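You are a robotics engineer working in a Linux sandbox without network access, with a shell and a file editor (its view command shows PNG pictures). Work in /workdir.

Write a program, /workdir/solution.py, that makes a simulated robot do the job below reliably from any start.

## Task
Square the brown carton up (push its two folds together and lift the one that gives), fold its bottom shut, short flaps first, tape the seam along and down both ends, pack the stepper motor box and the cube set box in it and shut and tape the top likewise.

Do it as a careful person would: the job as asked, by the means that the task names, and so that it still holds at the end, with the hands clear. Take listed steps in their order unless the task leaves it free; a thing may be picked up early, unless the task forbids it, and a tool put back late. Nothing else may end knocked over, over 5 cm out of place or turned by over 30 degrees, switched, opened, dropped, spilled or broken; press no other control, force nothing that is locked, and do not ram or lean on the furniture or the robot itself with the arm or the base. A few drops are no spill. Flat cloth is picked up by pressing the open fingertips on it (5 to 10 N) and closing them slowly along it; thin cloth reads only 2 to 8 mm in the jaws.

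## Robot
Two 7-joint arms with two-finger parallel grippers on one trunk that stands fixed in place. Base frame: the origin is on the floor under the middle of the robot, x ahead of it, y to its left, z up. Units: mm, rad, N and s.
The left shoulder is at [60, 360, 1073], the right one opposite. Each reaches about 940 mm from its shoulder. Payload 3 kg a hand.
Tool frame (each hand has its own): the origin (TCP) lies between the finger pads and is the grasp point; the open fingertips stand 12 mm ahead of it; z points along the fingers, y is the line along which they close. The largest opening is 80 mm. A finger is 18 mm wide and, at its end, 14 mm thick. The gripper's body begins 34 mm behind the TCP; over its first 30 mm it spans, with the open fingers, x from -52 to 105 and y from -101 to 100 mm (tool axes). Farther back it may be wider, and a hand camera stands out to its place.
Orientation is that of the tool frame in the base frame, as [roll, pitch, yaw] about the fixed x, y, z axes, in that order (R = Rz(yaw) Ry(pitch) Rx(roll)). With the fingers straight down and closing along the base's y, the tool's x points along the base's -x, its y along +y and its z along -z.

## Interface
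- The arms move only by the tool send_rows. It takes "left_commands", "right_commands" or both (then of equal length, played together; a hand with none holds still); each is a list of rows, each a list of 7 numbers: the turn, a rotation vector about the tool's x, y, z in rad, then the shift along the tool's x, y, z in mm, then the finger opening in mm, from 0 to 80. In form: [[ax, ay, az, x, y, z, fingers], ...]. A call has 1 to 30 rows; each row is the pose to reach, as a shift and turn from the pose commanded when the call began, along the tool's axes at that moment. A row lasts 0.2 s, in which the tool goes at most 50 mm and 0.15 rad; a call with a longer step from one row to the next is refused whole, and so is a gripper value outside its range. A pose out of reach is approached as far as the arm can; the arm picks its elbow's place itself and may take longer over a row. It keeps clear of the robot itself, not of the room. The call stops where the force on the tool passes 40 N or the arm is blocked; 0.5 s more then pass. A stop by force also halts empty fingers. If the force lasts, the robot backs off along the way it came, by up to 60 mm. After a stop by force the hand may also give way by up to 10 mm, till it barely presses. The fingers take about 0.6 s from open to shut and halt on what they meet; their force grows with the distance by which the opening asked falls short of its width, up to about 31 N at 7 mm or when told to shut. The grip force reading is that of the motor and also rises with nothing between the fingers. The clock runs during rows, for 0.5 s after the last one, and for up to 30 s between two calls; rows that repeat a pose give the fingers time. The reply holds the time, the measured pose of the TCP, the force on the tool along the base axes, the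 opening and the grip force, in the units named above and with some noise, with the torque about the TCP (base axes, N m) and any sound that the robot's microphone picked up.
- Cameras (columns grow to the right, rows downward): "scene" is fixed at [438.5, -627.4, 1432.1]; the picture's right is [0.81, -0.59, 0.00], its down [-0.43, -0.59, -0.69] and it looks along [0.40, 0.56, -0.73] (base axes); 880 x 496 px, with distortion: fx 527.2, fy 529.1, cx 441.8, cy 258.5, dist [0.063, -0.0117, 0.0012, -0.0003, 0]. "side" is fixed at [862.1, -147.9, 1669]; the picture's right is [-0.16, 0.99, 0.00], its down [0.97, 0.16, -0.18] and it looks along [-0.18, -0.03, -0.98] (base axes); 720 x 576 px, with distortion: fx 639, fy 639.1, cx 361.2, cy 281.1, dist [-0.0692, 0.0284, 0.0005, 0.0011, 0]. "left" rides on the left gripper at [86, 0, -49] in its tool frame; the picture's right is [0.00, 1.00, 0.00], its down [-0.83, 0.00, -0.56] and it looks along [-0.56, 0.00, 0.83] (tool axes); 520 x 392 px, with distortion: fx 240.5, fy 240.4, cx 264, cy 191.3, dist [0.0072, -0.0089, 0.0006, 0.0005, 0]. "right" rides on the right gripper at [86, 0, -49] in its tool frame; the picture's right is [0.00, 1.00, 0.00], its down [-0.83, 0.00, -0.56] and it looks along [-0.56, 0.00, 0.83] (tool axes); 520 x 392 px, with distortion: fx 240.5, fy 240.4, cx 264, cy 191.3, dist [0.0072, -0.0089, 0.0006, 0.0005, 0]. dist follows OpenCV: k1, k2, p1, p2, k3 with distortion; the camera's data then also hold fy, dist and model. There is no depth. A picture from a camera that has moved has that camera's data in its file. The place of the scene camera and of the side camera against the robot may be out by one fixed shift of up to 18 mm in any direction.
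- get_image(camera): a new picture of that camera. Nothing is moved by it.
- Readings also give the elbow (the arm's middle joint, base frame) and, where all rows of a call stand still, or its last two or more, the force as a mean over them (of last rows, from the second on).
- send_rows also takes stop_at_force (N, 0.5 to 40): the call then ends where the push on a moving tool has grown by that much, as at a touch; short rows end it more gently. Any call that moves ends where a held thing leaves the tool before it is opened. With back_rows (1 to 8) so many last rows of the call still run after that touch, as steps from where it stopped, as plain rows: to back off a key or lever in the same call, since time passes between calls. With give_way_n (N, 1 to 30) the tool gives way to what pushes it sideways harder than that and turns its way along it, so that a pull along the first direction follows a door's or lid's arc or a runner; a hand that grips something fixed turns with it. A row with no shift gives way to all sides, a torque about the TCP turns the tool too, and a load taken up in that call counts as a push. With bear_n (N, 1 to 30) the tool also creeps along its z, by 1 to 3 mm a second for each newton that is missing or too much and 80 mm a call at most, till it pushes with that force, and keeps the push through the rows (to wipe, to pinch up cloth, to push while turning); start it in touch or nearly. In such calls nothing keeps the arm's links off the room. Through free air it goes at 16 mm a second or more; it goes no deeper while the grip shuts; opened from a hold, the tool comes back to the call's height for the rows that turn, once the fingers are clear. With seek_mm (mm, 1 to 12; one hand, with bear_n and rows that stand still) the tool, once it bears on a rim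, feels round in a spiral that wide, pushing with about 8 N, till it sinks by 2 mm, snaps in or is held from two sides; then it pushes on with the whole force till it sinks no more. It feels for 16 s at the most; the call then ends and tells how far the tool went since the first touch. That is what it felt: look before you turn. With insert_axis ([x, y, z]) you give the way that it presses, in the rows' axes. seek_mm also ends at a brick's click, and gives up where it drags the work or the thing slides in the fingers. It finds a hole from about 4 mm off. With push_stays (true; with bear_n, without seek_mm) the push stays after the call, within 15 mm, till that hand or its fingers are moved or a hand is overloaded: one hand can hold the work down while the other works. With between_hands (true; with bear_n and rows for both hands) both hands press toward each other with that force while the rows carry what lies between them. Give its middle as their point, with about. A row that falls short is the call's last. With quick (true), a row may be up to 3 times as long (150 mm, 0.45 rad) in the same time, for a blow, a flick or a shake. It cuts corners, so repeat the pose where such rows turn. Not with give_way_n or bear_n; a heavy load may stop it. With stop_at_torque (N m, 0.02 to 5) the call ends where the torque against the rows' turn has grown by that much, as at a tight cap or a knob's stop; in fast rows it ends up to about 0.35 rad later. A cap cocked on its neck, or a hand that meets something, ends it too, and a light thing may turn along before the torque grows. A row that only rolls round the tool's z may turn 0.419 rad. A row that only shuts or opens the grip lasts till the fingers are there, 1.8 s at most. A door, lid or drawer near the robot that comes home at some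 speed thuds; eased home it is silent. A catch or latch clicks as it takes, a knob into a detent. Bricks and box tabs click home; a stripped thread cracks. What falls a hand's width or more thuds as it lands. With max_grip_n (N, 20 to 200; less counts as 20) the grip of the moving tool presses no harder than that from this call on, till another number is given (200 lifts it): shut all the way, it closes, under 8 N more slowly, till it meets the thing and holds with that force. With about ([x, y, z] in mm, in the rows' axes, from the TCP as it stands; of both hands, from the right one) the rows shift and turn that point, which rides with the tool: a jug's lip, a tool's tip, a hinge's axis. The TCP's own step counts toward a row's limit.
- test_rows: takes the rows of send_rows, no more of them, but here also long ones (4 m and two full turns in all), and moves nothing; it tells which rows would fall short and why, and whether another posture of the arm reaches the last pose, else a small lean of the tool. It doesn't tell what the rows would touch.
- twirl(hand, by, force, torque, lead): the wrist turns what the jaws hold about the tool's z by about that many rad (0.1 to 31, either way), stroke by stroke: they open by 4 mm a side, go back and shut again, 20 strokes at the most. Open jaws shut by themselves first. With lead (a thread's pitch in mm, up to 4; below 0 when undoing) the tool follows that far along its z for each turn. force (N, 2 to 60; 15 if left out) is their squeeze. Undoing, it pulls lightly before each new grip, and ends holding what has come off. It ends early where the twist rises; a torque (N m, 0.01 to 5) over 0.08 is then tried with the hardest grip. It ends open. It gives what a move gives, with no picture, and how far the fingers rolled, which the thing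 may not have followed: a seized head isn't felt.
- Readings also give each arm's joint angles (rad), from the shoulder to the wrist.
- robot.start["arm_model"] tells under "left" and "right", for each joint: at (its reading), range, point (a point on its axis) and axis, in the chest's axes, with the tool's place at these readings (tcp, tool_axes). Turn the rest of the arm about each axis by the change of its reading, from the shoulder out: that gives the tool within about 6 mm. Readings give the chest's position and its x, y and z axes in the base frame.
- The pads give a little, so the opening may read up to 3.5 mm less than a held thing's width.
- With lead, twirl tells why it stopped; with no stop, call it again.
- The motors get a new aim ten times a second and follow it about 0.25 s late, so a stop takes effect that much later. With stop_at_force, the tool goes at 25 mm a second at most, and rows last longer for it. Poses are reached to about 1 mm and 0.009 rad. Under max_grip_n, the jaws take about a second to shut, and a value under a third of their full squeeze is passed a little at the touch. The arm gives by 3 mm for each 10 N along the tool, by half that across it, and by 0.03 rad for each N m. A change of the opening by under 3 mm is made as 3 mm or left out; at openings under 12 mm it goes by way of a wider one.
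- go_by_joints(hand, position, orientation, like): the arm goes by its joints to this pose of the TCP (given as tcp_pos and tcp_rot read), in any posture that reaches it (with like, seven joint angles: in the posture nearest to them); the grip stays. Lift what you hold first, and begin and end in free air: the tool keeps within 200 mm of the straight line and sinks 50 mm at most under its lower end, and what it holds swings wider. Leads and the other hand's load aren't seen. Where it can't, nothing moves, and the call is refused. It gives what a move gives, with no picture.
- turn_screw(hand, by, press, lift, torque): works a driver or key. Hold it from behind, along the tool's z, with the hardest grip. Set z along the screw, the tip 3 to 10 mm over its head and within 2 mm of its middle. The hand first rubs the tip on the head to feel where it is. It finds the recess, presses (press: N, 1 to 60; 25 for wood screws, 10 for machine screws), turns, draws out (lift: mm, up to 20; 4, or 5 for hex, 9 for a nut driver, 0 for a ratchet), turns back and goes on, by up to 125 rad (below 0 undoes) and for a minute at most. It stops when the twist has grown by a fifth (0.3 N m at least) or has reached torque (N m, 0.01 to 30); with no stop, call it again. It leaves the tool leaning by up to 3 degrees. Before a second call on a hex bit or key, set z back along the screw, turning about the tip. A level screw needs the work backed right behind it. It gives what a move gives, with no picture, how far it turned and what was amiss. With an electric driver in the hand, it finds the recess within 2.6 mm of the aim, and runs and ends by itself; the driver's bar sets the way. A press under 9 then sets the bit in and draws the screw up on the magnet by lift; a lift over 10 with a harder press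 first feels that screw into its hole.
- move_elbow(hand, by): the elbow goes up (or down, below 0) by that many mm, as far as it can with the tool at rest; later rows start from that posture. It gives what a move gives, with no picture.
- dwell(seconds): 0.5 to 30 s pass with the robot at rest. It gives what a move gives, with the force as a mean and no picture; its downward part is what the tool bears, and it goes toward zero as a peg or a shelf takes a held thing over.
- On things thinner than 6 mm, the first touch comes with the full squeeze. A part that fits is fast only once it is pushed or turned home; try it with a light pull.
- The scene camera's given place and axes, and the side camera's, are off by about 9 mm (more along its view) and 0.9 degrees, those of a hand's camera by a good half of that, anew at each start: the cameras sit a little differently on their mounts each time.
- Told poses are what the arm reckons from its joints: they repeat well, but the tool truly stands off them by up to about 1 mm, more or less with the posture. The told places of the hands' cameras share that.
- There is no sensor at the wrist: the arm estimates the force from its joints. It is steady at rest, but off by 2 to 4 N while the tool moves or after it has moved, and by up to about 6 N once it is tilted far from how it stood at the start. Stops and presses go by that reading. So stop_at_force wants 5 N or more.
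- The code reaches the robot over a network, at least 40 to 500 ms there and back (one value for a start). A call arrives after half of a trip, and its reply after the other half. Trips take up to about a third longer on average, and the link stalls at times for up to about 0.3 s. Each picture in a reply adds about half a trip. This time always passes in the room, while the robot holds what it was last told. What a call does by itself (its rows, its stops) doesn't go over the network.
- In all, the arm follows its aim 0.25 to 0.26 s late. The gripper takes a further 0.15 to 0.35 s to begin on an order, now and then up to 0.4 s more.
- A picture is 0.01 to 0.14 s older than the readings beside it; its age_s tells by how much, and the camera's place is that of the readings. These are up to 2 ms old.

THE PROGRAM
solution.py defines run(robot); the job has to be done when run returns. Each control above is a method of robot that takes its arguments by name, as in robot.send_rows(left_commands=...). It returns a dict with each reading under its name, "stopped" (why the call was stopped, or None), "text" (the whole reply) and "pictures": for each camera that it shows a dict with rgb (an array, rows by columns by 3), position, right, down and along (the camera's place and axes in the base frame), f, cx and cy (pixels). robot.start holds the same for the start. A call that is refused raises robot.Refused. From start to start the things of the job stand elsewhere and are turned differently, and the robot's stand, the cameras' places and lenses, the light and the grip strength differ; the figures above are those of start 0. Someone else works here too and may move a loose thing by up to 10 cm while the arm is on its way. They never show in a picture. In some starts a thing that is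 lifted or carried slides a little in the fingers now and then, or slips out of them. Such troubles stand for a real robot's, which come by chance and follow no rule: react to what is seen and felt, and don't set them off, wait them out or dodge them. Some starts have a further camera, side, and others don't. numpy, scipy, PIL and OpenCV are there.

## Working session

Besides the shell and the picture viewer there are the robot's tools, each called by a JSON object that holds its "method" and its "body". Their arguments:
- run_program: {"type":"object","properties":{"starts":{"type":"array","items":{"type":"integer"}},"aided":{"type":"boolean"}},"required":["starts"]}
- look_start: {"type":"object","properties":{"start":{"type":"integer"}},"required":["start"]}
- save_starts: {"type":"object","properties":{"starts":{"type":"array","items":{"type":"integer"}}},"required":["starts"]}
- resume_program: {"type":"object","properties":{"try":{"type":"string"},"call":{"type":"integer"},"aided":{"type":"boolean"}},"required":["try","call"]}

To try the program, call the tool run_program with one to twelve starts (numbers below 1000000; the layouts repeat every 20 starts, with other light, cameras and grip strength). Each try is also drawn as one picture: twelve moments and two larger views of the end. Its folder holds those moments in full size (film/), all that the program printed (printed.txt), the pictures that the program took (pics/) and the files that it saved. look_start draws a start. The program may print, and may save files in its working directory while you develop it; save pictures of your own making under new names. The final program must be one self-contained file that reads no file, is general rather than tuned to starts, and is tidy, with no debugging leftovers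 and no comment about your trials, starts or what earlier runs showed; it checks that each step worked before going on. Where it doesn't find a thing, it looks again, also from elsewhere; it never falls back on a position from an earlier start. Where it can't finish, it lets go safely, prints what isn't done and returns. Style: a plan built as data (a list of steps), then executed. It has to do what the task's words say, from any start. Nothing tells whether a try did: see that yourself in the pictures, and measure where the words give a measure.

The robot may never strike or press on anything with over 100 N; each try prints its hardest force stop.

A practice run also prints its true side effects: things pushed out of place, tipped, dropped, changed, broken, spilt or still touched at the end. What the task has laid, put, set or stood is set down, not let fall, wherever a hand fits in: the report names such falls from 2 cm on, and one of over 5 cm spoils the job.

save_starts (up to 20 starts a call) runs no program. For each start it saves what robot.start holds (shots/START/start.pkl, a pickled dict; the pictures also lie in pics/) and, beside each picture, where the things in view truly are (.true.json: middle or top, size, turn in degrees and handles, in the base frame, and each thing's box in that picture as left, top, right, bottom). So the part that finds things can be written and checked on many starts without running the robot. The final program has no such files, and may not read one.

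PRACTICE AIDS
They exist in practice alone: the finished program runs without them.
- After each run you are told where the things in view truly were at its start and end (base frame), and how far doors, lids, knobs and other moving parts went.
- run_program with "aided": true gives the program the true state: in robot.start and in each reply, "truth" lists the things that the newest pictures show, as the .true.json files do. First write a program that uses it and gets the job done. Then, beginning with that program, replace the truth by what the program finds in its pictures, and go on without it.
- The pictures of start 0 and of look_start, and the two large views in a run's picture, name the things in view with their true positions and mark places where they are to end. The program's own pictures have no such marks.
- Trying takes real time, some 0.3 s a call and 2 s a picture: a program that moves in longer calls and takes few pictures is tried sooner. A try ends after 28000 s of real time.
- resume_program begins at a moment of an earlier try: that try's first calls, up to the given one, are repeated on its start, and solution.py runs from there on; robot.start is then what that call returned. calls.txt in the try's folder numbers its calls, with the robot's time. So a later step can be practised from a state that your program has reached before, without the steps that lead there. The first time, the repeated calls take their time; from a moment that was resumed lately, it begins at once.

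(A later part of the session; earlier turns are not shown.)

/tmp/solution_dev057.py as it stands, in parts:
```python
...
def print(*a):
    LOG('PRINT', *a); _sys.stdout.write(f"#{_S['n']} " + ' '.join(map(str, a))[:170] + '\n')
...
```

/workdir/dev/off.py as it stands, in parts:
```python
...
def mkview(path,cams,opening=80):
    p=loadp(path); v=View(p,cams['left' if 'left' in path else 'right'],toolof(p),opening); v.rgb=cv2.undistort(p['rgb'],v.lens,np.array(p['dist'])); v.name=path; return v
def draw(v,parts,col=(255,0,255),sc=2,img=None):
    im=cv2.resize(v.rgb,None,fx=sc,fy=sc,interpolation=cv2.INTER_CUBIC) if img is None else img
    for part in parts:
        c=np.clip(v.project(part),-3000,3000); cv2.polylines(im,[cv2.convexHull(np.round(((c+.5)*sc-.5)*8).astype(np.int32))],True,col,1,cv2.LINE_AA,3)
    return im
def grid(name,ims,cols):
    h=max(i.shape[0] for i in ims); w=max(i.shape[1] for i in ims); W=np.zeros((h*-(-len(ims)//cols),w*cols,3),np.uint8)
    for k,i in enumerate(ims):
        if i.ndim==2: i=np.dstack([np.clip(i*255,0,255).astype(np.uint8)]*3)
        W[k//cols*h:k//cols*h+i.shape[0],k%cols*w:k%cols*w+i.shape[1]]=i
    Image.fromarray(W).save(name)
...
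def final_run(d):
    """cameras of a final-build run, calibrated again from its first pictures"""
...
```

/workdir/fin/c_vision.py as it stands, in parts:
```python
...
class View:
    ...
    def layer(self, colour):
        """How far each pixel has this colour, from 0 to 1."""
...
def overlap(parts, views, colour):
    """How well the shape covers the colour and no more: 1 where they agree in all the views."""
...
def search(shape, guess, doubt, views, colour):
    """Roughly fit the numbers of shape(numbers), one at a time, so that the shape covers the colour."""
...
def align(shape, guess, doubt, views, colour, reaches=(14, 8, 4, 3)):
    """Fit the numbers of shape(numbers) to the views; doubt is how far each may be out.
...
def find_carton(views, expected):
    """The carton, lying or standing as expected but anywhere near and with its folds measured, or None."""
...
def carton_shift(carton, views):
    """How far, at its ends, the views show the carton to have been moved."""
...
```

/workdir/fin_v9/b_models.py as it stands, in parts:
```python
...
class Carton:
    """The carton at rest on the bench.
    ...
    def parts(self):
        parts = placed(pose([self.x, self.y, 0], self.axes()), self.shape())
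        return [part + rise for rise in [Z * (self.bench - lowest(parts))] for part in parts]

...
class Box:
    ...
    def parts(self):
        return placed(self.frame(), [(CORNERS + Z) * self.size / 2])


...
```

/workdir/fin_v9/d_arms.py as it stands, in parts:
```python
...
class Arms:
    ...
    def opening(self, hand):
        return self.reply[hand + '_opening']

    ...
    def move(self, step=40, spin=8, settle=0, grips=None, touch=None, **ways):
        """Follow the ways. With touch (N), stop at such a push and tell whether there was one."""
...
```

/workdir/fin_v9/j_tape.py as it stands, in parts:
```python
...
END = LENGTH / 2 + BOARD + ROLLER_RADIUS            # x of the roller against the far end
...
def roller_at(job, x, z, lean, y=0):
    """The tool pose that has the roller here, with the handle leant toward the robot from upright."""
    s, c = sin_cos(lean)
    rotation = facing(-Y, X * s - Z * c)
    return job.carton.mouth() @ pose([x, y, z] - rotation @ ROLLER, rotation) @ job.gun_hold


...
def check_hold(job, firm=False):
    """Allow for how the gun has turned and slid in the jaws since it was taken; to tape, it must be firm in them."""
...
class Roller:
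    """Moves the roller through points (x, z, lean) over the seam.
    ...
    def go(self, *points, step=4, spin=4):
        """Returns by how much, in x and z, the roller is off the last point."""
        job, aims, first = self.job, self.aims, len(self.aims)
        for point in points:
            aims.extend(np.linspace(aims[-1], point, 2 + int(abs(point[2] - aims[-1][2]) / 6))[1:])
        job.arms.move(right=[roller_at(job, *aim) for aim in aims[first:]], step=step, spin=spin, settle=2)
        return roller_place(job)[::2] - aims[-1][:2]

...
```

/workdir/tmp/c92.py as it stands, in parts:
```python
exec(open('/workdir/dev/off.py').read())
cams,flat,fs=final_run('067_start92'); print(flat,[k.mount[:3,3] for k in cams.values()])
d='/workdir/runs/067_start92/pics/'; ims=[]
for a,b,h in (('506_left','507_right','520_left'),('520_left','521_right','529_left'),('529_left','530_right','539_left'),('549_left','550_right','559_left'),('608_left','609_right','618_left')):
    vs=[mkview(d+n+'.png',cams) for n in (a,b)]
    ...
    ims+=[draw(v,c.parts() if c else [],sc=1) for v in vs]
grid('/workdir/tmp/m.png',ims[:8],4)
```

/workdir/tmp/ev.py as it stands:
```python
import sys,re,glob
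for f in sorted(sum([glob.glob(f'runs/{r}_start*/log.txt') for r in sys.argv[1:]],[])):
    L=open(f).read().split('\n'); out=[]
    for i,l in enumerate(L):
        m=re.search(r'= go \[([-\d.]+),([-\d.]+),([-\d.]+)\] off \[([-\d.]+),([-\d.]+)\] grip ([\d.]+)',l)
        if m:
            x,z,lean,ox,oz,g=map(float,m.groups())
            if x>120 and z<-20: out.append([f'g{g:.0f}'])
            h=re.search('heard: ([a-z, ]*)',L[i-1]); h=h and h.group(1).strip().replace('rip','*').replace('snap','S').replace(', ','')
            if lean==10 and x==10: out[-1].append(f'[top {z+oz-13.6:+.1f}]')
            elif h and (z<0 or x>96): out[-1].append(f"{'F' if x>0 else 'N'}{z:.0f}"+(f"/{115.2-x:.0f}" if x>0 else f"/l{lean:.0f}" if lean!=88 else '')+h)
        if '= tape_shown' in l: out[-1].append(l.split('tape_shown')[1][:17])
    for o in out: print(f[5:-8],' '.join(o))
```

```bash
cd /workdir; python tmp/ev.py 068; grep -n "take_gun\|run_tape\|= go\|held_handle" runs/068_start94/log.txt | cut -d: -f2- | sed 's/l\[[^]]*\] e\[[^]]*\] F\[[^]]*\] o[0-9.]* \(T\[[^]]*\] \)\?r/r/' | cut -c1-210 | head -60
```

```text
068_start91 g23 [top +0.6] N-6* N-22* N-40* N-38/l35S  (1.00 1.00 1.00)  (1.00 1.00 1.00)
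068_start94 g20 F22/18* [top +1.0] N-6* N-22* N-40* N-38/l35S  (0.30 1.00 1.00)  (0.10 1.00 1.00)
#197 465s  travel grip_gun take_gun tape r[758,-671,877] e[0.2,0,-0.4] F[-0,0,0] o59.8 
#198 pic right grip_gun take_gun tape  C[684,-80.5,856] y168.0 t90 w87 b(90,94,90,96) S[793,252,765] y180.0 Q[599,252,755] y0.0 G[824,-659,769] y-4.0
#199 467s  grip_gun take_gun tape r[769,-672,813] e[-0.4,0.2,-0] F[1,0,-0] o59.8 T[0.08,0.28,0.01] 
#200 470s  grip_gun take_gun tape r[777,-672,769] e[-0.3,0.7,0.3] F[-1,0,3] o59.8 T[0.18,0.09,0.24] 
#201 472s  jaws grip_gun take_gun tape r[776,-672,770] e[-0.6,0.8,0.5] F[-0,-0,2] o22.0 T[0.2,-0.08,0.14] 
#202 pic right take_gun tape  inhand[-45.8,16.3,8.7] C[684,-80.5,856] y168.0 t90 w87 b(90,94,90,96) S[793,252,765] y180.0 Q[599,252,755] y0.0 G[824,-659,769] y-4.0
#202 = held_handle T[0,0,0.1] y0.0 z-10.9 0.0s
#203 480s  take_gun tape r[692,-378,958] e[-0.6,0.5,-0.7] F[-1,-0,-4] o22.0 
#204 482s  take_gun tape r[702,-280,965] e[-0.3,-0.5,0.1] F[-2,-1,-4] o22.0 T[-0.12,-0.19,-0.26] 
#205 pic right check_hold run_tape tape  inhand[-42.6,18,16.1] C[684,-81,856] y168.0 t90 w87 b(90,94,90,96) S[793,252,765] y180.0 Q[599,252,755] y0.0 G[722,-276,920] y76.0 t99
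#205 = held_handle T[0,0,0] y0.0 z-20.0 0.0s
#206 487s  run_tape tape r[847,-117,1047] e[-0.2,-0.3,-0.7] F[-1,1,-5] o22.0 T[0.03,-0.16,-0.25] 
#207 pic right check_hold press run_tape tape  inhand[-41,17.5,15.5] C[684,-80.5,856] y168.0 t90 w87 b(90,94,90,96) S[793,252,765] y180.0 Q[599,252,755] y0.0 G[864,-120,1003] y23.0 t90
#207 = held_handle T[0,0,0] y0.0 z-19.9 0.0s
#208 489s  go press run_tape tape r[838,-116,1047] e[-0.4,-0.4,-0.1] F[-1,0,-5] o22.0 T[0.01,-0.22,-0.23] 
#208 = go [126.2,-42,0] off [-0.1,-0.1] grip 19.8
#209 491s  go press run_tape tape r[827,-113,1048] e[0.1,-0.1,0.1] F[1,0,-5] o22.0 T[-0.09,-0.31,-0.02] 
#209 = go [115.2,-42,0] off [1.5,-0.1] grip 20.4
#210 492s  go press run_tape tape r[824,-113,1047] e[0.6,-0.8,-0.1] F[3,0,-4] o22.0 T[-0.34,-0.56,-0.06] 
#210 = go [111.2,-42,0] off [3.5,-0.6] grip 19.9
#211 494s  go press run_tape tape r[821,-112,1048] e[1.4,-0.6,0.7] F[4,-1,-4] o22.4 T[-0.14,-0.74,-0.01] 
#211 = go [107.2,-42,0] off [4.6,0.2] grip 19.8
#212 495s  go press run_tape tape r[817,-110,1047] e[1.3,-0.2,-0.2] F[3,-1,-4] o22.8 T[0.03,-0.85,-0.21] 
#212 = go [103.3,-42,0] off [4.4,-0.7] grip 19.7
#213 497s  go press run_tape tape r[813,-110,1047] e[1.2,-0.7,-0.7] F[3,-0,-4] o23.1 T[-0.21,-0.72,-0.27] 
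#213 = go [99.3,-42,0] off [4.4,-1.2] grip 19.6
#214 498s  go press run_tape tape r[809,-109,1047] e[1.2,-0.6,-0.1] F[4,1,-5] o23.4 T[-0.05,-0.65,-0.26] 
#214 = go [95.3,-42,0] off [4.8,-0.7] grip 20.1
#215 500s  go press run_tape tape r[816,-110,1048] e[0.4,-0.2,0.3] F[0,0,-5] o23.1 T[-0.11,-0.4,-0.26] 
#215 = go [103.3,-42,0] off [1.2,0.2] grip 20.3
#216 502s  go press run_tape tape r[809,-110,1061] e[1.3,-1.2,-0.3] F[3,-1,-4] o23.4 T[-0.14,-0.7,-0.17] 
#216 = go [95.3,-28,0] off [4.5,-0.8] grip 20.1
#217 504s  go press run_tape tape r[816,-110,1061] e[0.3,0.2,-0.1] F[-2,1,-4] o23.1 T[-0.37,-0.53,-0.4] 
#217 = go [103.3,-28,0] off [1,-0.2] grip 19.8
#218 507s  go press run_tape tape r[809,-110,1086] e[1.4,-1.2,-0.1] F[2,-2,-7] o23.4 T[-0.01,-0.79,-0.24] 
#218 = go [95.3,-3,0] off [4.5,-0.6] grip 19.9
#219 511s  go run_tape tape r[809,-109,1111] e[0.2,-0.2,-0.2] F[-1,0,-5] o22.0 heard: rip 
#219 = go [96.7,22,0] off [-0.7,-0] grip 20.2
#220 pic right check_hold press run_tape tape  inhand[-44.4,18.1,16] C[683.5,-80.5,856] y168.0 t90 w87 b(90,94,90,96) S[793,252,765] y180.0 Q[599,252,755] y0.0 G[827,-112,1064] y-112.0 t89
#220 = held_handle T[0,0,0] y0.0 z-19.3 0.0s
#221 513s  go press run_tape tape r[792,-105,1116] e[-0.2,0.2,-0.4] F[-1,0,-5] o22.0 T[0.17,-0.14,-0.24] 
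#221 = go [95.2,24.6,5] off [-0.1,-0.4] grip 20.4
#222 515s  go press run_tape tape r[792,-104,1107] e[-0.2,0.3,1.5] F[-2,1,2] o22.0 T[-0.23,-0.09,-0.26] 
#222 = go [95.2,13.6,5] off [0.1,1.5] grip 20.0
#223 516s  go press run_tape tape r[792,-105,1107] e[-0.1,0,3] F[-1,1,5] o22.0 
#223 = go [95.2,12,5] off [0.2,3] grip 19.7
#224 522s  go run_tape tape r[693,-84,1107] e[0.9,-1.2,2.6] F[0,-0,4] o22.0 T[0.05,-0.33,-0.04] heard: rip, rip, rip 
#224 = go [10,12,10] off [2.3,2.6] grip 20.0
#225 524s  run_tape tape l[604,-53,956] e[0.1,0,-0.6] F[0,1,-1] o45.8 
#226 530s  run_tape tape l[695,-23,925] e[0.2,-0.1,-0.1] F[-1,3,-1] o80.1 
#227 532s  run_tape tape l[695,-23,918] e[0.1,-0.1,9.4] F[-4,3,17] o80.1 T[0.14,0.43,0.16] 
#228 539s  go run_tape tape r[562,-54,1110] e[-0.6,0.1,-0.6] F[0,-1,-4] o22.0 heard: rip, rip, rip 
#228 = go [-123.2,17.6,10] off [-1,-0.6] grip 20.1
#229 546s  go run_tape tape r[376,-13,956] e[-0.1,-0.4,0.1] F[-0,-1,-3] o22.0 
#229 = go [-127.2,13.6,88] off [-0.2,-0.7] grip 20.3
#230 pic right check_hold press run_tape tape  inhand[-46.1,17.2,16.9] C[684,-80.5,856] y168.0 t90 w87 b(90,94,90,96) S[793,252,765] y180.0 Q[599,252,755] y0.0 G[425,-22,971] y-12.0 t90
#230 = held_handle T[0,0,0] y0.0 z-18.6 0.0s
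#231 548s  go press run_tape tape r[377,-12,936] e[0.1,0,-0.3] F[-1,0,-3] o22.0 
#231 = go [-126.2,-6,88] off [0.1,-0.6] grip 19.8
#232 550s  go press run_tape tape r[386,-14,935] e[-1.7,0.6,-0.9] F[-4,1,-4] o22.0 T[-0.19,0.19,-0.24] heard: rip 
```

```bash
cd /workdir; grep -n "take_gun\|run_tape\|= go\|held_handle\|Trouble" runs/068_start91/log.txt | cut -d: -f2- | sed 's/l\[[^]]*\] e\[[^]]*\] F\[[^]]*\] o[0-9.]* \(T\[[^]]*\] \)\?r/r/; s/ C\[.*G\[/ G[/' | cut -c1-170 | grep -v "run_tape tape r.*o2" | head -90; python - <<'EOF'
exec(open('/workdir/dev/off.py').read())
cams,flat,fs=final_run('067_start92')
d='/workdir/runs/067_start92/pics/'
vs=[mkview(d+n+'.png',cams) for n in ('529_left','530_right')]
c=find_carton(vs,Carton(flat.bench,683,-63,-14,88,(52,90,52,90),90,0,0))
for a,b in (('520_left','521_right'),('539_left','540_right'),('618_left','619_right')):
    hs=[mkview(d+n+'.png',cams,46) for n in (a,b)]
    g=np.array([c.x,c.y,c.yaw]); sh=lambda n: replace(c,x=n[0],y=n[1],yaw=n[2]).parts()
    s=search(sh,g,np.array([30,30,10]),hs,'card')
    print(carton_shift(c,hs),s-g,overlap(c.parts(),hs,'card'),overlap(sh(s),hs,'card'),align(sh,g,(30,30,10),hs,'card',(8,5,3)))
grid('/workdir/tmp/m.png',[draw(v,c.parts(),sc=1) for v in hs]+[v.layer('card')*(.5+.5*v.usable)+.15*(1-v.usable) for v in hs],4)
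EOF
```

```text
#195 383s  travel grip_gun take_gun tape r[678,-456,878] e[-0.1,-0.4,0.1] F[-1,1,1] o59.6 
#196 pic right grip_gun take_gun tape  G[739,-426,769] y11.0
#197 384s  grip_gun take_gun tape r[689,-453,814] e[-0.3,-0,0] F[-0,-2,1] o59.6 T[0.25,-0.02,0.01] 
#198 386s  grip_gun take_gun tape r[697,-452,770] e[-0.4,-0.2,0.2] F[0,0,1] o59.6 
#199 389s  jaws grip_gun take_gun tape r[697,-452,770] e[-0.6,-0.1,0.2] F[1,-0,1] o22.1 
#200 pic right take_gun tape  inhand[-45.5,17.7,8.9] G[739,-426,769] y11.0
#200 = held_handle T[0,0,-0] y0.0 z-11.9 0.0s
#201 395s  take_gun tape r[702,-298,966] e[-0.9,-0.4,0.2] F[-0,1,-4] o22.1 T[0.27,0.32,-0.16] 
#202 397s  take_gun tape r[711,-269,967] e[-0.3,0.6,1.6] F[-0,2,1] o24.1 T[0.17,0.52,0.17] 
#203 pic right check_hold run_tape tape  inhand[-80.4,8.7,3.5] G[717,-281,887] y166.0 t90
#203 = held_handle T[-32.5,0,21.9] y0.0 z-12.3 0.0s
#203 PRINT Trouble (tape the bottom): the tape gun has slid in the jaws.
#204 398s  travel rest take_gun_away withdraw withd l[614,-57,981] e[-0.3,0.7,-0.3] F[0,-0,-0] o45.9 T[-0.08,0.09,-0.22] 
#205 401s  travel rest take_gun_away withdraw withd l[499,360,1080] e[-1,-0.2,0.4] F[-1,0,0] o79.8 
#206 pic right check_hold take_gun_away withdraw withdr  inhand[-80.2,8.7,3.1] G[717,-282,887] y165.0 t90
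#206 = held_handle T[-32.4,0,10.6] y0.0 z-6.5 0.0s
#207 pic right check_hold put_gun_back take_gun_away wi  inhand[-80.2,8.7,3.1] G[717,-282,887] y165.0 t90
#207 = held_handle T[-32.4,0,10.8] y0.0 z-6.6 0.0s
#208 408s  put_gun_back take_gun_away withdraw with r[638,-435,798] e[0.3,0.2,-0.2] F[2,-0,-0] o22.1 T[-0.16,0.28,0.13] 
#209 410s  put_gun_back take_gun_away withdraw with r[664,-458,795] e[-0.8,-0.3,-0.9] F[-1,-0,-2] o22.1 
#210 pic right check_hold put_gun_back take_gun_away wi  inhand[-105.5,17.7,24.7] G[767,-421,789] y11.0 t8
#210 = held_handle T[-92,0,16.6] y0.0 z-10.2 0.0s
#211 416s  release_gun put_gun_back take_gun_away w r[605,-470,773] e[-0.5,-0.3,-0.2] F[2,0,-1] o22.1 
#212 418s  jaws release_gun put_gun_back take_gun_a r[605,-470,773] e[-0.4,-0.3,-0.2] F[2,1,-0] o59.9 
#213 419s  release_gun put_gun_back take_gun_away w r[587,-473,880] e[0.1,0.1,-0.8] F[1,-0,-0] o59.9 
#252 480s  travel grip_gun take_gun tape r[676,-456,878] e[-0.8,-0.1,0.5] F[1,-1,0] o59.9 
#253 pic right grip_gun take_gun tape  G[738,-426,769] y11.0
#254 481s  grip_gun take_gun tape r[688,-453,815] e[0,0.1,0.7] F[1,0,0] o59.9 
#255 484s  grip_gun take_gun tape r[696,-452,769] e[-0.5,-0.2,-0.5] F[0,-1,-0] o59.9 T[0.25,-0.04,0.13] 
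#256 486s  jaws grip_gun take_gun tape r[696,-452,770] e[-0.1,-0.3,-0.1] F[1,-2,0] o22.1 T[0.22,0.08,0.13] 
#257 pic right take_gun tape  inhand[-45.4,17.8,8.6] G[738,-426,769] y11.0
#257 = held_handle T[0,0,-0] y0.0 z-12.0 0.0s
#258 493s  take_gun tape r[704,-297,966] e[-0,0,0] F[0,0,-2] o22.1 T[-0.02,0.52,-0.15] 
#259 495s  take_gun tape r[712,-269,965] e[0.1,-0.3,-0.2] F[0,1,-4] o22.1 T[0.08,0.33,-0.1] 
#260 pic right check_hold run_tape tape  inhand[-42.8,17.6,17] G[731,-263,920] y77.0 t99
#260 = held_handle T[0,0,-0] y0.0 z-12.7 0.0s
#262 pic right check_hold press run_tape tape  inhand[-42.9,17.3,16.8] G[869,-97,1003] y79.0 t98
#262 = held_handle T[0,0,-0] y0.0 z-12.7 0.0s
#263 = go [126.2,-42,0] off [-0.4,-0.4] grip 23.0
#264 = go [115.2,-42,0] off [1.6,-0.5] grip 22.6
#265 = go [111.2,-42,0] off [4.8,0.4] grip 22.9
#266 = go [107.9,-42,0] off [5.6,-0.2] grip 22.7
#267 = go [105.4,-42,0] off [6,-0.3] grip 22.5
#268 = go [103.5,-42,0] off [6,-0.7] grip 23.2
#269 = go [101.5,-42,0] off [6.4,-0.2] grip 23.1
#270 = go [100.1,-42,0] off [6.7,-0.1] grip 22.5
#271 = go [99,-42,0] off [6.5,0.1] grip 23.1
#272 = go [97.6,-42,0] off [6.1,-0] grip 23.2
#273 = go [105.6,-42,0] off [1.4,-0.2] grip 22.8
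#274 = go [97.6,-28,0] off [6.2,-0.3] grip 22.7
#275 = go [105.6,-28,0] off [1.7,-0.6] grip 22.6
#276 = go [97.6,-3,0] off [5.5,-0.6] grip 22.8
#277 = go [96.7,22,0] off [-0.3,0.3] grip 22.9
#278 pic right check_hold press run_tape tape  inhand[-44.1,18.1,16.5] G[832,-90,1066] y78.0 t97
#278 = held_handle T[0,0,-0] y0.0 z-12.9 0.0s
#279 = go [95.2,24.6,5] off [-0.4,-0.2] grip 22.9
#280 = go [95.2,13.6,5] off [-1.3,0.9] grip 23.1
#281 = go [95.2,11.1,5] off [-1.1,3.2] grip 23.2
#282 = go [10,11.1,10] off [0.9,3.1] grip 23.0
#283 533s  run_tape tape l[606,-45,957] e[-0.2,-0.1,0.2] F[-1,-1,0] o45.9 
#284 538s  run_tape tape l[696,-12,925] e[-0.1,-0.3,-0.1] F[-2,1,1] o79.8 
#285 540s  run_tape tape l[696,-12,918] e[-0.2,0.1,8.8] F[-6,2,18] o79.8 T[-0.11,0.22,-0.19] 
#286 = go [-123.2,17.6,10] off [-0.3,0.1] grip 23.2
#287 = go [-127.2,13.6,88] off [-0.4,0.2] grip 23.0
#288 pic right check_hold press run_tape tape  inhand[-46.6,16.4,14.6] G[426,-15,971] y-8.0 t90
#288 = held_handle T[0,0,-0] y0.0 z-12.6 0.0s
#289 = go [-126.2,-6,88] off [-0.8,-0.5] grip 23.5
#290 = go [-115.2,-6,88] off [-1.2,-0.9] grip 22.3
#291 = go [-111.6,-6,88] off [-1.5,-0.7] grip 22.6
#292 = go [-108.3,-6,88] off [-2.4,-0.7] grip 22.6
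#293 = go [-106.2,-6,88] off [-3.7,-1.1] grip 23.3
#294 = go [-105.5,-6,88] off [-3.7,-1] grip 23.1
#295 = go [-105.5,-22,88] off [-3.6,-1.8] grip 22.7
#296 = go [-104.8,-22,88] off [-4.2,-1.6] grip 23.6
#297 = go [-104.8,-40,88] off [-3.9,-1.4] grip 22.5
#298 = go [-106.8,-38,55] off [-0.1,0.8] grip 23.4
#299 = go [-106.8,-38,35] off [-2,-0.7] grip 22.6
#300 = go [-145.2,-40,35] off [0.3,-0] grip 23.1
#301 576s  run_tape tape l[696,-12,930] e[-0.3,-0.4,0.4] F[-1,0,-0] o79.8 T[-0.2,0.09,-0.13] 
#303 = held_handle T[0,0,-0] y0.0 z-12.5 0.0s
#306 = held_handle T[0,0,-0] y0.0 z-13.8 0.0s
#329 PRINT Trouble (check the bottom tape): the tape does not cover the seam and both ends.
8.481317007977317 [0.  1.5 4. ] 0.8965097 0.8994451 (array([684.69, -62.46,  -8.99]), np.float64(0.6724137931034483))
9.353981633974483 [0.  1.5 4.5] 0.89221567 0.8959982 (array([684.39, -62.36,  -8.91]), np.float64(0.6892655367231638))
10.226646259971647 [0.  1.5 5. ] 0.89585763 0.89773 (array([684.64, -62.64,  -8.4 ]), np.float64(0.6960227272727273))
```

View /workdir/tmp/m.png

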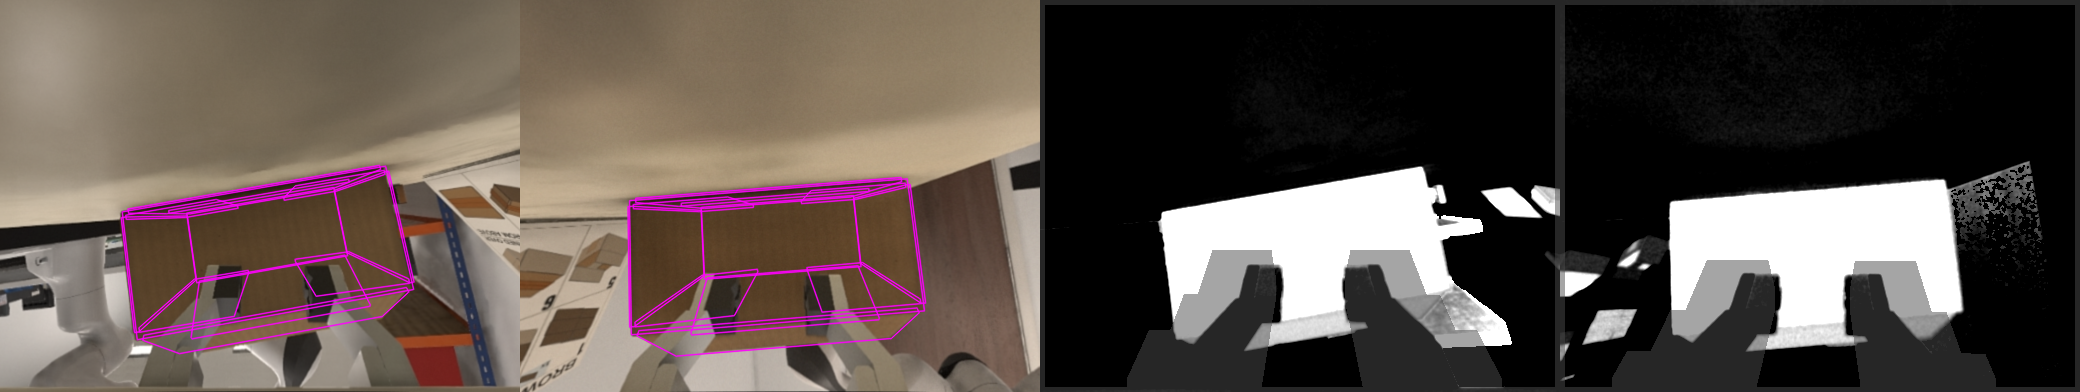

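```bash
cd /workdir; cat > exp/tap.py <<'EOF'
def run_tape(job):
    start = (END + 20, -42, 0)
    arms, roller = job.arms, Roller(job, start)
    check_hold(job, firm=True)
    arms.move(right=[roller_at(job, *start, y) for y in (-115, 0)], step=20)
    check_hold(job, firm=True)
    zs = [-42, -26, -3]
    for lean, out, depth, step in STYLES:
        z = zs[0]
        roller.go((END + out, z, lean), step=10)
        arms.sounds.clear()
        off = roller.go((END - depth, z, lean), step=step)
        print('STYLE', z, lean, out, depth, step, np.round(off, 1), list(arms.sounds), round(arms.opening('right'), 1))
        if 'rip' in arms.sounds:
            zs.pop(0)
            if not zs:
                break
        else:
            roller.go((END + 5, z, lean), step=10)
    raise SystemExit
STYLES = [(0, 11, 14, 13), (0, 11, 14, 26), (0, 11, 14, 26), (6, 11, 12, 4), (6, 11, 12, 26), (6, 11, 12, 26), (0, 25, 16, 45), (0, 25, 16, 45),
          (11, 11, 10, 4), (11, 11, 10, 26), (6, 25, 16, 45), (6, 25, 16, 45), (11, 25, 14, 45)]
EOF
grep -n "SystemExit\|except" dev/wrap.py fin/*.py | head; python b.py resume=runs/068_start94:9 last=9 extra=exp/tap.py; grep -n "^def held_handle" -A45 fin/c_vision.py; grep -n "    def move" -A48 fin/d_arms.py
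```

```text
dev/wrap.py:24:            except s.r.Refused as e: _S['n'] += 1; LOG('REFUSED', name, str(e)[:200]); raise
dev/wrap.py:94:    if i > LAST: raise SystemExit
dev/wrap.py:104:    except SystemExit: pass
dev/wrap.py:105:    except Exception: LOG(_tb.format_exc()); _sys.stdout.write(_tb.format_exc()[-700:])
fin/a_head.py:24:    except Trouble as trouble:
fin/d_arms.py:73:        except self.robot.Refused:
fin/d_arms.py:111:        except self.robot.Refused:
resume at call 192
403:def held_handle(view):
404-    """The gun's handle in the tool frame. It runs right under the camera: its width in each row tells its distance.
405-
406-    Its end is out of the picture unless it has slid along; if little of it shows, the jaws have it by that end."""
407-    red = cv2.morphologyEx((view.layer('red') > 0.4).astype(np.uint8), cv2.MORPH_OPEN, np.ones((15, 15), np.uint8))
408-    labels, rows = cv2.connectedComponents(red)[1], np.arange(12, 270, 3)
409-    widths = (labels[rows] == 1 + np.bincount(labels[rows].ravel(), minlength=2)[1:].argmax()).sum(1)
410-    sharp = (widths > 50) & ((widths < 190) | (rows > 250))
411-    rays = block([view.lens[0, 2]], rows, [1])[sharp] @ np.linalg.inv(view.lens).T
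412-    back = carry(np.linalg.inv(view.tool) @ view.told @ view.camera.mount,
413-                 rays * view.lens[0, 0] * HANDLE_WIDTH / widths[sharp, None])
414-    slide = 0 if widths[0] > 50 and sharp.any() else back[:, 0].max(initial=11) - 103
415-    slope, z = -0.18, 0
416-    if slide > -55:
417-        slope, z = np.polyfit(np.r_[back[:, 0], 0], np.r_[back[:, 2] + HANDLE_HALF_HEIGHT, 0], 1)
418-    return pose([slide, 0, z + slope * slide], turn(Y, -np.degrees(np.arctan(slope))))
419-
420-
76:    def move(self, step=40, spin=8, settle=0, grips=None, touch=None, **ways):
77-        """Follow the ways. With touch (N), stop at such a push and tell whether there was one."""
78-        self.grip.update(grips or {})
79-        paths = self.paths(ways, step, spin)
80-        for hand, path in paths.items():
81-            path += (path or [self.aim[hand]])[-1:] * settle
82-        for first in range(0, max(map(len, paths.values())), 30):
83-            part = {hand: path[first:first + 30] for hand, path in paths.items()}
84-            self.hear(self.robot.send_rows(**self.commands(part), **({'stop_at_force': touch} if touch else {})))
85-            stopped = self.reply['stopped'] or ('out of reach' in self.reply['text'] and 'a pose is out of reach')
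86-            if stopped:
87-                self.aim.update({hand: self.at(hand) for hand in paths})
88-                if touch and 'as was asked' in stopped:
89-                    return True
90-                raise Trouble(stopped.split(';')[0])
91-            self.aim.update({hand: path[-1] for hand, path in part.items()})
92-        return False
93-
94-    def hear(self, reply):
95-        self.reply = reply
96-        self.sounds += [word for text in reply['text'].split('\n') if text.startswith('heard')
97-                        for word in text.replace(',', ' ').split()[1:]]
98-
99-    def jaws(self, **grips):
100-        self.move(settle=5, grips=grips, **{hand: self.aim[hand] for hand in grips})
101-
102-    def wait(self, seconds):
103-        self.hear(self.robot.dwell(seconds=seconds))
104-
105-    def ease(self, hand, T):
106-        """Take an easy posture at this pose, which also makes the aim exact again."""
107-        try:
108-            self.hear(self.robot.go_by_joints(
109-                hand=hand, position=T[:3, 3].tolist(), like=EASY_JOINTS,
110-                orientation=Rotation.from_matrix(T[:3, :3]).as_euler('xyz').tolist()))
111-        except self.robot.Refused:
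112-            return
113-        self.aim[hand] = self.at(hand) if self.reply['stopped'] else T
114-
115-
```

```bash
cd /workdir && ls && ls fin && wc -l fin/*.py && cat exp/tap.py
```

```text
__pycache__
b.py
crop.py
dev
dry.py
exp
fin
fin_old
fin_v2
fin_v3
fin_v3b
fin_v4
fin_v5
fin_v6
fin_v7
fin_v8
fin_v9
good_v1.py
gs.sh
lg.sh
loc.py
mk.sh
mkst.py
mont.py
pics
runs
shots
solution.py
solution_052.py
solution_066.py
solution_067.py
src
start0
tmp
vis.py
a_head.py
b_models.py
c_vision.py
d_arms.py
e_job.py
f_boxes.py
g_carton.py
h_flaps.py
i_gun.py
j_tape.py
k_plan.py
   95 fin/a_head.py
  151 fin/b_models.py
  420 fin/c_vision.py
  115 fin/d_arms.py
  170 fin/e_job.py
  184 fin/f_boxes.py
  172 fin/g_carton.py
  100 fin/h_flaps.py
  163 fin/i_gun.py
  174 fin/j_tape.py
   78 fin/k_plan.py
 1822 total
def run_tape(job):
    start = (END + 20, -42, 0)
    arms, roller = job.arms, Roller(job, start)
    check_hold(job, firm=True)
    arms.move(right=[roller_at(job, *start, y) for y in (-115, 0)], step=20)
    check_hold(job, firm=True)
    zs = [-42, -26, -3]
    for lean, out, depth, step in STYLES:
        z = zs[0]
        roller.go((END + out, z, lean), step=10)
        arms.sounds.clear()
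        off = roller.go((END - depth, z, lean), step=step)
        print('STYLE', z, lean, out, depth, step, np.round(off, 1), list(arms.sounds), round(arms.opening('right'), 1))
        if 'rip' in arms.sounds:
            zs.pop(0)
            if not zs:
                break
        else:
            roller.go((END + 5, z, lean), step=10)
    raise SystemExit
STYLES = [(0, 11, 14, 13), (0, 11, 14, 26), (0, 11, 14, 26), (6, 11, 12, 4), (6, 11, 12, 26), (6, 11, 12, 26), (0, 25, 16, 45), (0, 25, 16, 45),
          (11, 11, 10, 4), (11, 11, 10, 26), (6, 25, 16, 45), (6, 25, 16, 45), (11, 25, 14, 45)]
```

```bash
cd /workdir && cat fin/j_tape.py
```

```text
# ---------------------------------------------------------------- taping, in the frame of the carton's mouth
# The roller runs up the far end, toward the robot along the seam and down the near end.

ROLLER_RADIUS = 12.0
END = LENGTH / 2 + BOARD + ROLLER_RADIUS            # x of the roller against the far end
TOP = BOARD / 2 + ROLLER_RADIUS                     # its z on the shut flaps
UP_FAR_END = (-42, -28, -3)                         # z at which it is pressed on the ends, all above their middle
DOWN_NEAR_END = (-6, -22, -40)
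BESIDE = -190                                       # y of the gun where it passes the carton


def roller_at(job, x, z, lean, y=0):
    """The tool pose that has the roller here, with the handle leant toward the robot from upright."""
    s, c = sin_cos(lean)
    rotation = facing(-Y, X * s - Z * c)
    return job.carton.mouth() @ pose([x, y, z] - rotation @ ROLLER, rotation) @ job.gun_hold


def roller_place(job):
    """Where the roller now is."""
    return carry(np.linalg.inv(job.carton.mouth()) @ job.arms.at('right') @ np.linalg.inv(job.gun_hold), ROLLER)


def beside_carton(job, z):
    """The gun upright on the carton's right, well in from the bench's edge."""
    return roller_at(job, np.clip(job.near_edge - 510, 30, 90), z, 0, BESIDE)


def on_seam(x, z, y=0):
    """The left fingers on both long flaps."""
    return fingertip([x, y, z], leaning(-X, 25), 1)


def beside_seam(x, z, y=58):
    """The left fingers on the carton's left edge, clear of the gun."""
    return fingertip([x, y, z], leaning(Y, 40), 1)


def at_gun_place(job):
    """The tool with the gun in its place; if that has pivoted in the jaws, the bench turns it back."""
    return pose((job.gun @ job.gun_hold)[:3, 3], (job.gun @ GUN_GRIP)[:3, :3])


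def gun_way(job):
    """Low over the bench from the gun's place, back from what stands behind it, to upright beside the carton."""
    grip = at_gun_place(job)
    x, y, _ = (job.gun @ GUN_GRIP)[:3, 3]
    back = moved(grip, [max(job.near_edge + 100, 660) - x, min(job.carton.y - 370 - y, 0), 0])
    return [gun_over_bench(job, T, job.gun_hold, 25)
            for T in [grip, back] + line('right', back, beside_carton(job, 0), 8)]


def check_hold(job, firm=False):
    """Allow for how the gun has turned and slid in the jaws since it was taken; to tape, it must be firm in them."""
    if job.arms.opening('right') < 15:
        raise Trouble('the tape gun is not in the jaws')
    shift = job.handle_taken @ np.linalg.inv(held_handle(job.view('right')))
    job.gun_hold = GUN_GRIP @ shift
    if firm and np.linalg.norm(shift[:3, 3]) > 7:
        raise Trouble('the tape gun has slid in the jaws')


def take_gun(job):
    grip_gun(job, GUN_GRIP)
    job.gun_hold, job.handle_taken = GUN_GRIP, held_handle(job.view('right'))
    job.arms.move(right=gun_way(job), step=25, spin=7)


def put_gun_back(job):
    """From anywhere on its way, or beside the carton."""
    check_hold(job)
    way = gun_way(job)
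    nearest = min(range(len(way)), key=lambda k: np.linalg.norm((way[k] - job.arms.aim['right']) @ [100, 100, 100, 1]))
    job.arms.move(right=way[nearest::-1], step=25, spin=7)
    check_hold(job)
    release_gun(job, job.gun, at_gun_place(job))


def take_gun_away(job):
    """From wherever the taping was broken off: off the face that the roller is at, and aside."""
    job.rest('left')
    check_hold(job)
    x, y, z = roller_place(job)
    if y > BESIDE + 30:
        x, z, lean = (END + 20, z + 10, 0) if x > END - 20 else (-END - 30, z + 10, 25) if x < 10 - END else (x, 70, 0)
        job.arms.move(step=15, right=[roller_at(job, x, z, lean, y), roller_at(job, x, z, lean, min(y, -125)),
                                      beside_carton(job, z)])
    put_gun_back(job)


class Roller:
    """Moves the roller through points (x, z, lean) over the seam.

    The arm gives a little, so how far the roller stays behind its aim tells how hard it presses."""

    def __init__(self, job, start):
        self.job, self.aims = job, [np.array(start)]

    def go(self, *points, step=4, spin=4):
        """Returns by how much, in x and z, the roller is off the last point."""
        job, aims, first = self.job, self.aims, len(self.aims)
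        for point in points:
            aims.extend(np.linspace(aims[-1], point, 2 + int(abs(point[2] - aims[-1][2]) / 6))[1:])
        job.arms.move(right=[roller_at(job, *aim) for aim in aims[first:]], step=step, spin=spin, settle=2)
        return roller_place(job)[::2] - aims[-1][:2]

    def press(self, way, lag, *points):
        """Roll along a face, aiming as far into it, this way, as it takes to lag so much; returns that depth."""
        way, depth = np.array([*way, 0]), 0
        check_hold(self.job, firm=True)
        free = self.go(points[0] - 11 * way, step=10)
        for point in points:
            if depth > 13:      # weak jaws are pried open; they press hardest while that goes on, so push anew
                self.go(self.aims[-1] - 8 * way)
            while (missing := lag - (free - self.go(point + depth * way)) @ way[:2]) > 0.5 and depth < 17:
                depth += min(1.2 * missing, 4)
            if lag - missing < 2:
                raise Trouble('the roller does not bear on the carton')
        return depth


def run_tape(job):
    """Lay one strip and cut it; tell whether it was heard to part."""
    start, finish = (END + 20, UP_FAR_END[0], 0), DOWN_NEAR_END[-1]
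    arms, mouth, roller = job.arms, job.carton.mouth(), Roller(job, start)
    check_hold(job, firm=True)
    arms.move(right=[roller_at(job, *start, y) for y in (-115, 0)], step=20)
    far = END - min(roller.press((-1, 0), 8, *[(END, z, 0) for z in UP_FAR_END]), 8.5)
    roller.go(*[(far - inward, z, 0) for inward, z in ((0, 4), (1, 8), (2, 11), (4, 13), (7, 14.5), (10, 22))])
    top = TOP - roller.press((0, -1), 3.2, (END - 20, TOP, 5))
    roller.go((60, top, 10), (10, top, 10), step=5)
    arms.move(left=[mouth @ on_seam(-75, 8), mouth @ on_seam(-85, 40, 10)], step=10)
    arms.move(left=[mouth @ beside_seam(*p) for p in ((-60, 60, 100), (0, 30, 70), (0, 8))],
              step=25, grips={'left': 80})
    arms.move(left=mouth @ beside_seam(0, -8), step=3, settle=2)
    roller.go((-100, top, 10), (-104, top, 10), (-END - 8, TOP + 4, 10), step=5)
    roller.go((-END - 12, TOP, 88), step=20, spin=6)
    near = roller.press((1, 0), 3.4, *[(-END, z, 88) for z in DOWN_NEAR_END]) - END
    arms.sounds.clear()
    for lean in (55, 35, 25):
        roller.go((near - 2, finish + 2, lean), step=12)
        if 'snap' in arms.sounds:
            break
    roller.go((-END - 30, finish, lean), step=10)
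    arms.move(left=mouth @ beside_seam(0, 12), step=8)
    arms.move(left=mouth @ beside_seam(0, 110, 200), step=25,
              right=[roller_at(job, -END - 30, finish, 25, -135), beside_carton(job, finish)])
    return 'snap' in arms.sounds


def tape(job):
    """Hold the long flaps shut, tape the seam and both ends, and put the gun down."""
    centre_carton(job, 3.5, 2.5)        # less askew, or the right wrist runs out of play at the near end
    arms, mouth = job.arms, job.carton.mouth()
    job.come_to_carton({'left': 46}, left=mouth @ on_seam(-75, 75))
    arms.move(left=mouth @ on_seam(-75, 10), step=8)
    arms.move(left=mouth @ on_seam(-75, -3), step=4, settle=2)
    take_gun(job)
    if not run_tape(job):
        raise Trouble('the tape has not been cut')
    job.strips += 1
    attempt('putting the gun down', put_gun_back, job)


def check_tape(job):
    """The tape is to reach 45 mm down each end; where a third strip gets no farther, 35 mm will do."""
    def good(carton):
        far, seam, near = tape_shown(carton, job.views)
        return min(carton.flaps[::2]) > 76 and seam > 0.85 and min(far, near) > (0.85 if job.strips < 3 else 0.65)

    job.check_carton('the tape does not cover the seam and both ends', good, flaps=(90, 90, 90, 90))
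    job.strips = 0
```

{"method": "resume_program", "body": {"try": "068_start94", "call": 192, "aided": true}}

```text
start 94: the program ran to its end; ended at 519 s after 33 calls; force stops 0; side effects: kit carton back bottom is still touched; kit carton front bottom is still touched; kit gun is still touched; picture: runs/069_start94/film.png
truly, at the start (base frame, mm): brown carton middle [755.0, -320.0, 742.0], turned -83.0 degrees; stepper motor box middle [873.0, -94.0, 765.0], turned -151.0 degrees; brown carton inside top [715.0, -325.0, 813.0], turned -83.0 degrees; cube set box middle [748.0, -68.0, 755.0], turned 29.0 degrees; brown carton left bottom flap middle [674.0, -300.0, 748.0], turned to 0.0 degrees (shut 90.0, open 0.0); brown carton front bottom flap middle [674.0, -331.0, 742.0], turned to 0.0 degrees (shut 90.0, open 0.0); brown carton back bottom flap middle [691.0, -469.0, 751.0], turned to 0.0 degrees (shut 90.0, open 0.0); brown carton left wall middle [751.0, -291.0, 748.0], turned to 2.0 degrees (shut 90.0, open 0.0); brown carton right bottom flap middle [699.0, -499.0, 744.0], turned to -0.0 degrees (shut 90.0, open 0.0)
truly, at the end (base frame, mm): brown carton middle [702.0, -11.0, 857.0], turned 168.0 degrees; stepper motor box middle [793.0, 252.0, 765.0], turned 180.0 degrees; brown carton inside top [687.0, -81.0, 896.0], turned 168.0 degrees; cube set box middle [599.0, 252.0, 755.0], turned 0.0 degrees; brown carton right bottom flap middle [618.0, -68.0, 895.0], turned to 95.8 degrees (shut 90.0, open 0.0); brown carton right wall middle [584.0, -59.0, 856.0], turned to 87.2 degrees (shut 90.0, open 0.0); red tape gun middle [833.0, -117.0, 1036.0], turned -40.0 degrees; brown carton back bottom flap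 middle [672.0, -115.0, 902.0], turned to 90.4 degrees (shut 90.0, open 0.0); brown carton front bottom flap middle [694.0, -46.0, 902.0], turned to 90.4 degrees (shut 90.0, open 0.0); brown carton back wall middle [665.0, -150.0, 857.0], turned to 92.8 degrees (shut 90.0, open 0.0); brown carton left bottom flap middle [748.0, -93.0, 896.0], turned to 94.3 degrees (shut 90.0, open 0.0); brown carton right top flap middle [584.0, -59.0, 779.0], turned to 0.0 degrees (shut 90.0, open 0.0); brown carton back top flap middle [665.0, -150.0, 775.0], turned to 0.7 degrees (shut 90.0, open 0.0); brown carton front top flap middle [702.0, -12.0, 775.0], turned to 0.3 degrees (shut 90.0, open 0.0); brown carton left wall middle [783.0, -103.0, 857.0], turned to 87.2 degrees (shut 90.0, open 0.0); brown carton left top flap middle [783.0, -103.0, 779.0], turned to 0.0 degrees (shut 90.0, open 0.0)
truly, parts that move: brown carton left bottom flap turns from 90 (shut) to 0 (open) degrees: 0 at the start, 0 to 155.6 on the way, 94.3 at the end; brown carton front bottom flap turns from 90 (shut) to 0 (open) degrees: 0 at the start, -50.7 to 90.4 on the way, 90.4 at the end; brown carton back bottom flap turns from 90 (shut) to 0 (open) degrees: 0 at the start, -52.4 to 90.5 on the way, 90.4 at the end; brown carton left wall turns from 90 (shut) to 0 (open) degrees: 2 at the start, 2 to 135 on the way, 87.2 at the end; brown carton right bottom flap turns from 90 (shut) to 0 (open) degrees: -0 at the start, -0 to 157.9 on the way, 95.8 at the end; brown carton back wall turns from 90 (shut) to 0 (open) degrees: 178 at the start, 45 to 178 on the way, 92.8 at the end; brown carton back top flap turns from 90 (shut) to 0 (open) degrees: 0 at the start, -1.2 to 1.1 on the way, 0.7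 at the end; brown carton front top flap turns from 90 (shut) to 0 (open) degrees: 0 at the start, -0.1 to 4.6 on the way, 0.3 at the end
#209 STYLE -42 0 11 14 13 [ 3.7 -0.9] ['rip'] 23.1
#211 STYLE -26 0 11 14 26 [ 4.1 -0.6] ['rip'] 22.8
#213 STYLE -3 0 11 14 26 [ 5.4 -0.5] [] 22.8
#216 STYLE -3 6 11 12 4 [ 5.1 -0.3] [] 22.4
#219 STYLE -3 6 11 12 26 [ 3.9 -1.2] [] 22.8
#222 STYLE -3 6 11 12 26 [ 4.4 -0.4] [] 22.4
#225 STYLE -3 0 25 16 45 [ 4.8 -1.4] ['rip'] 23.1
```

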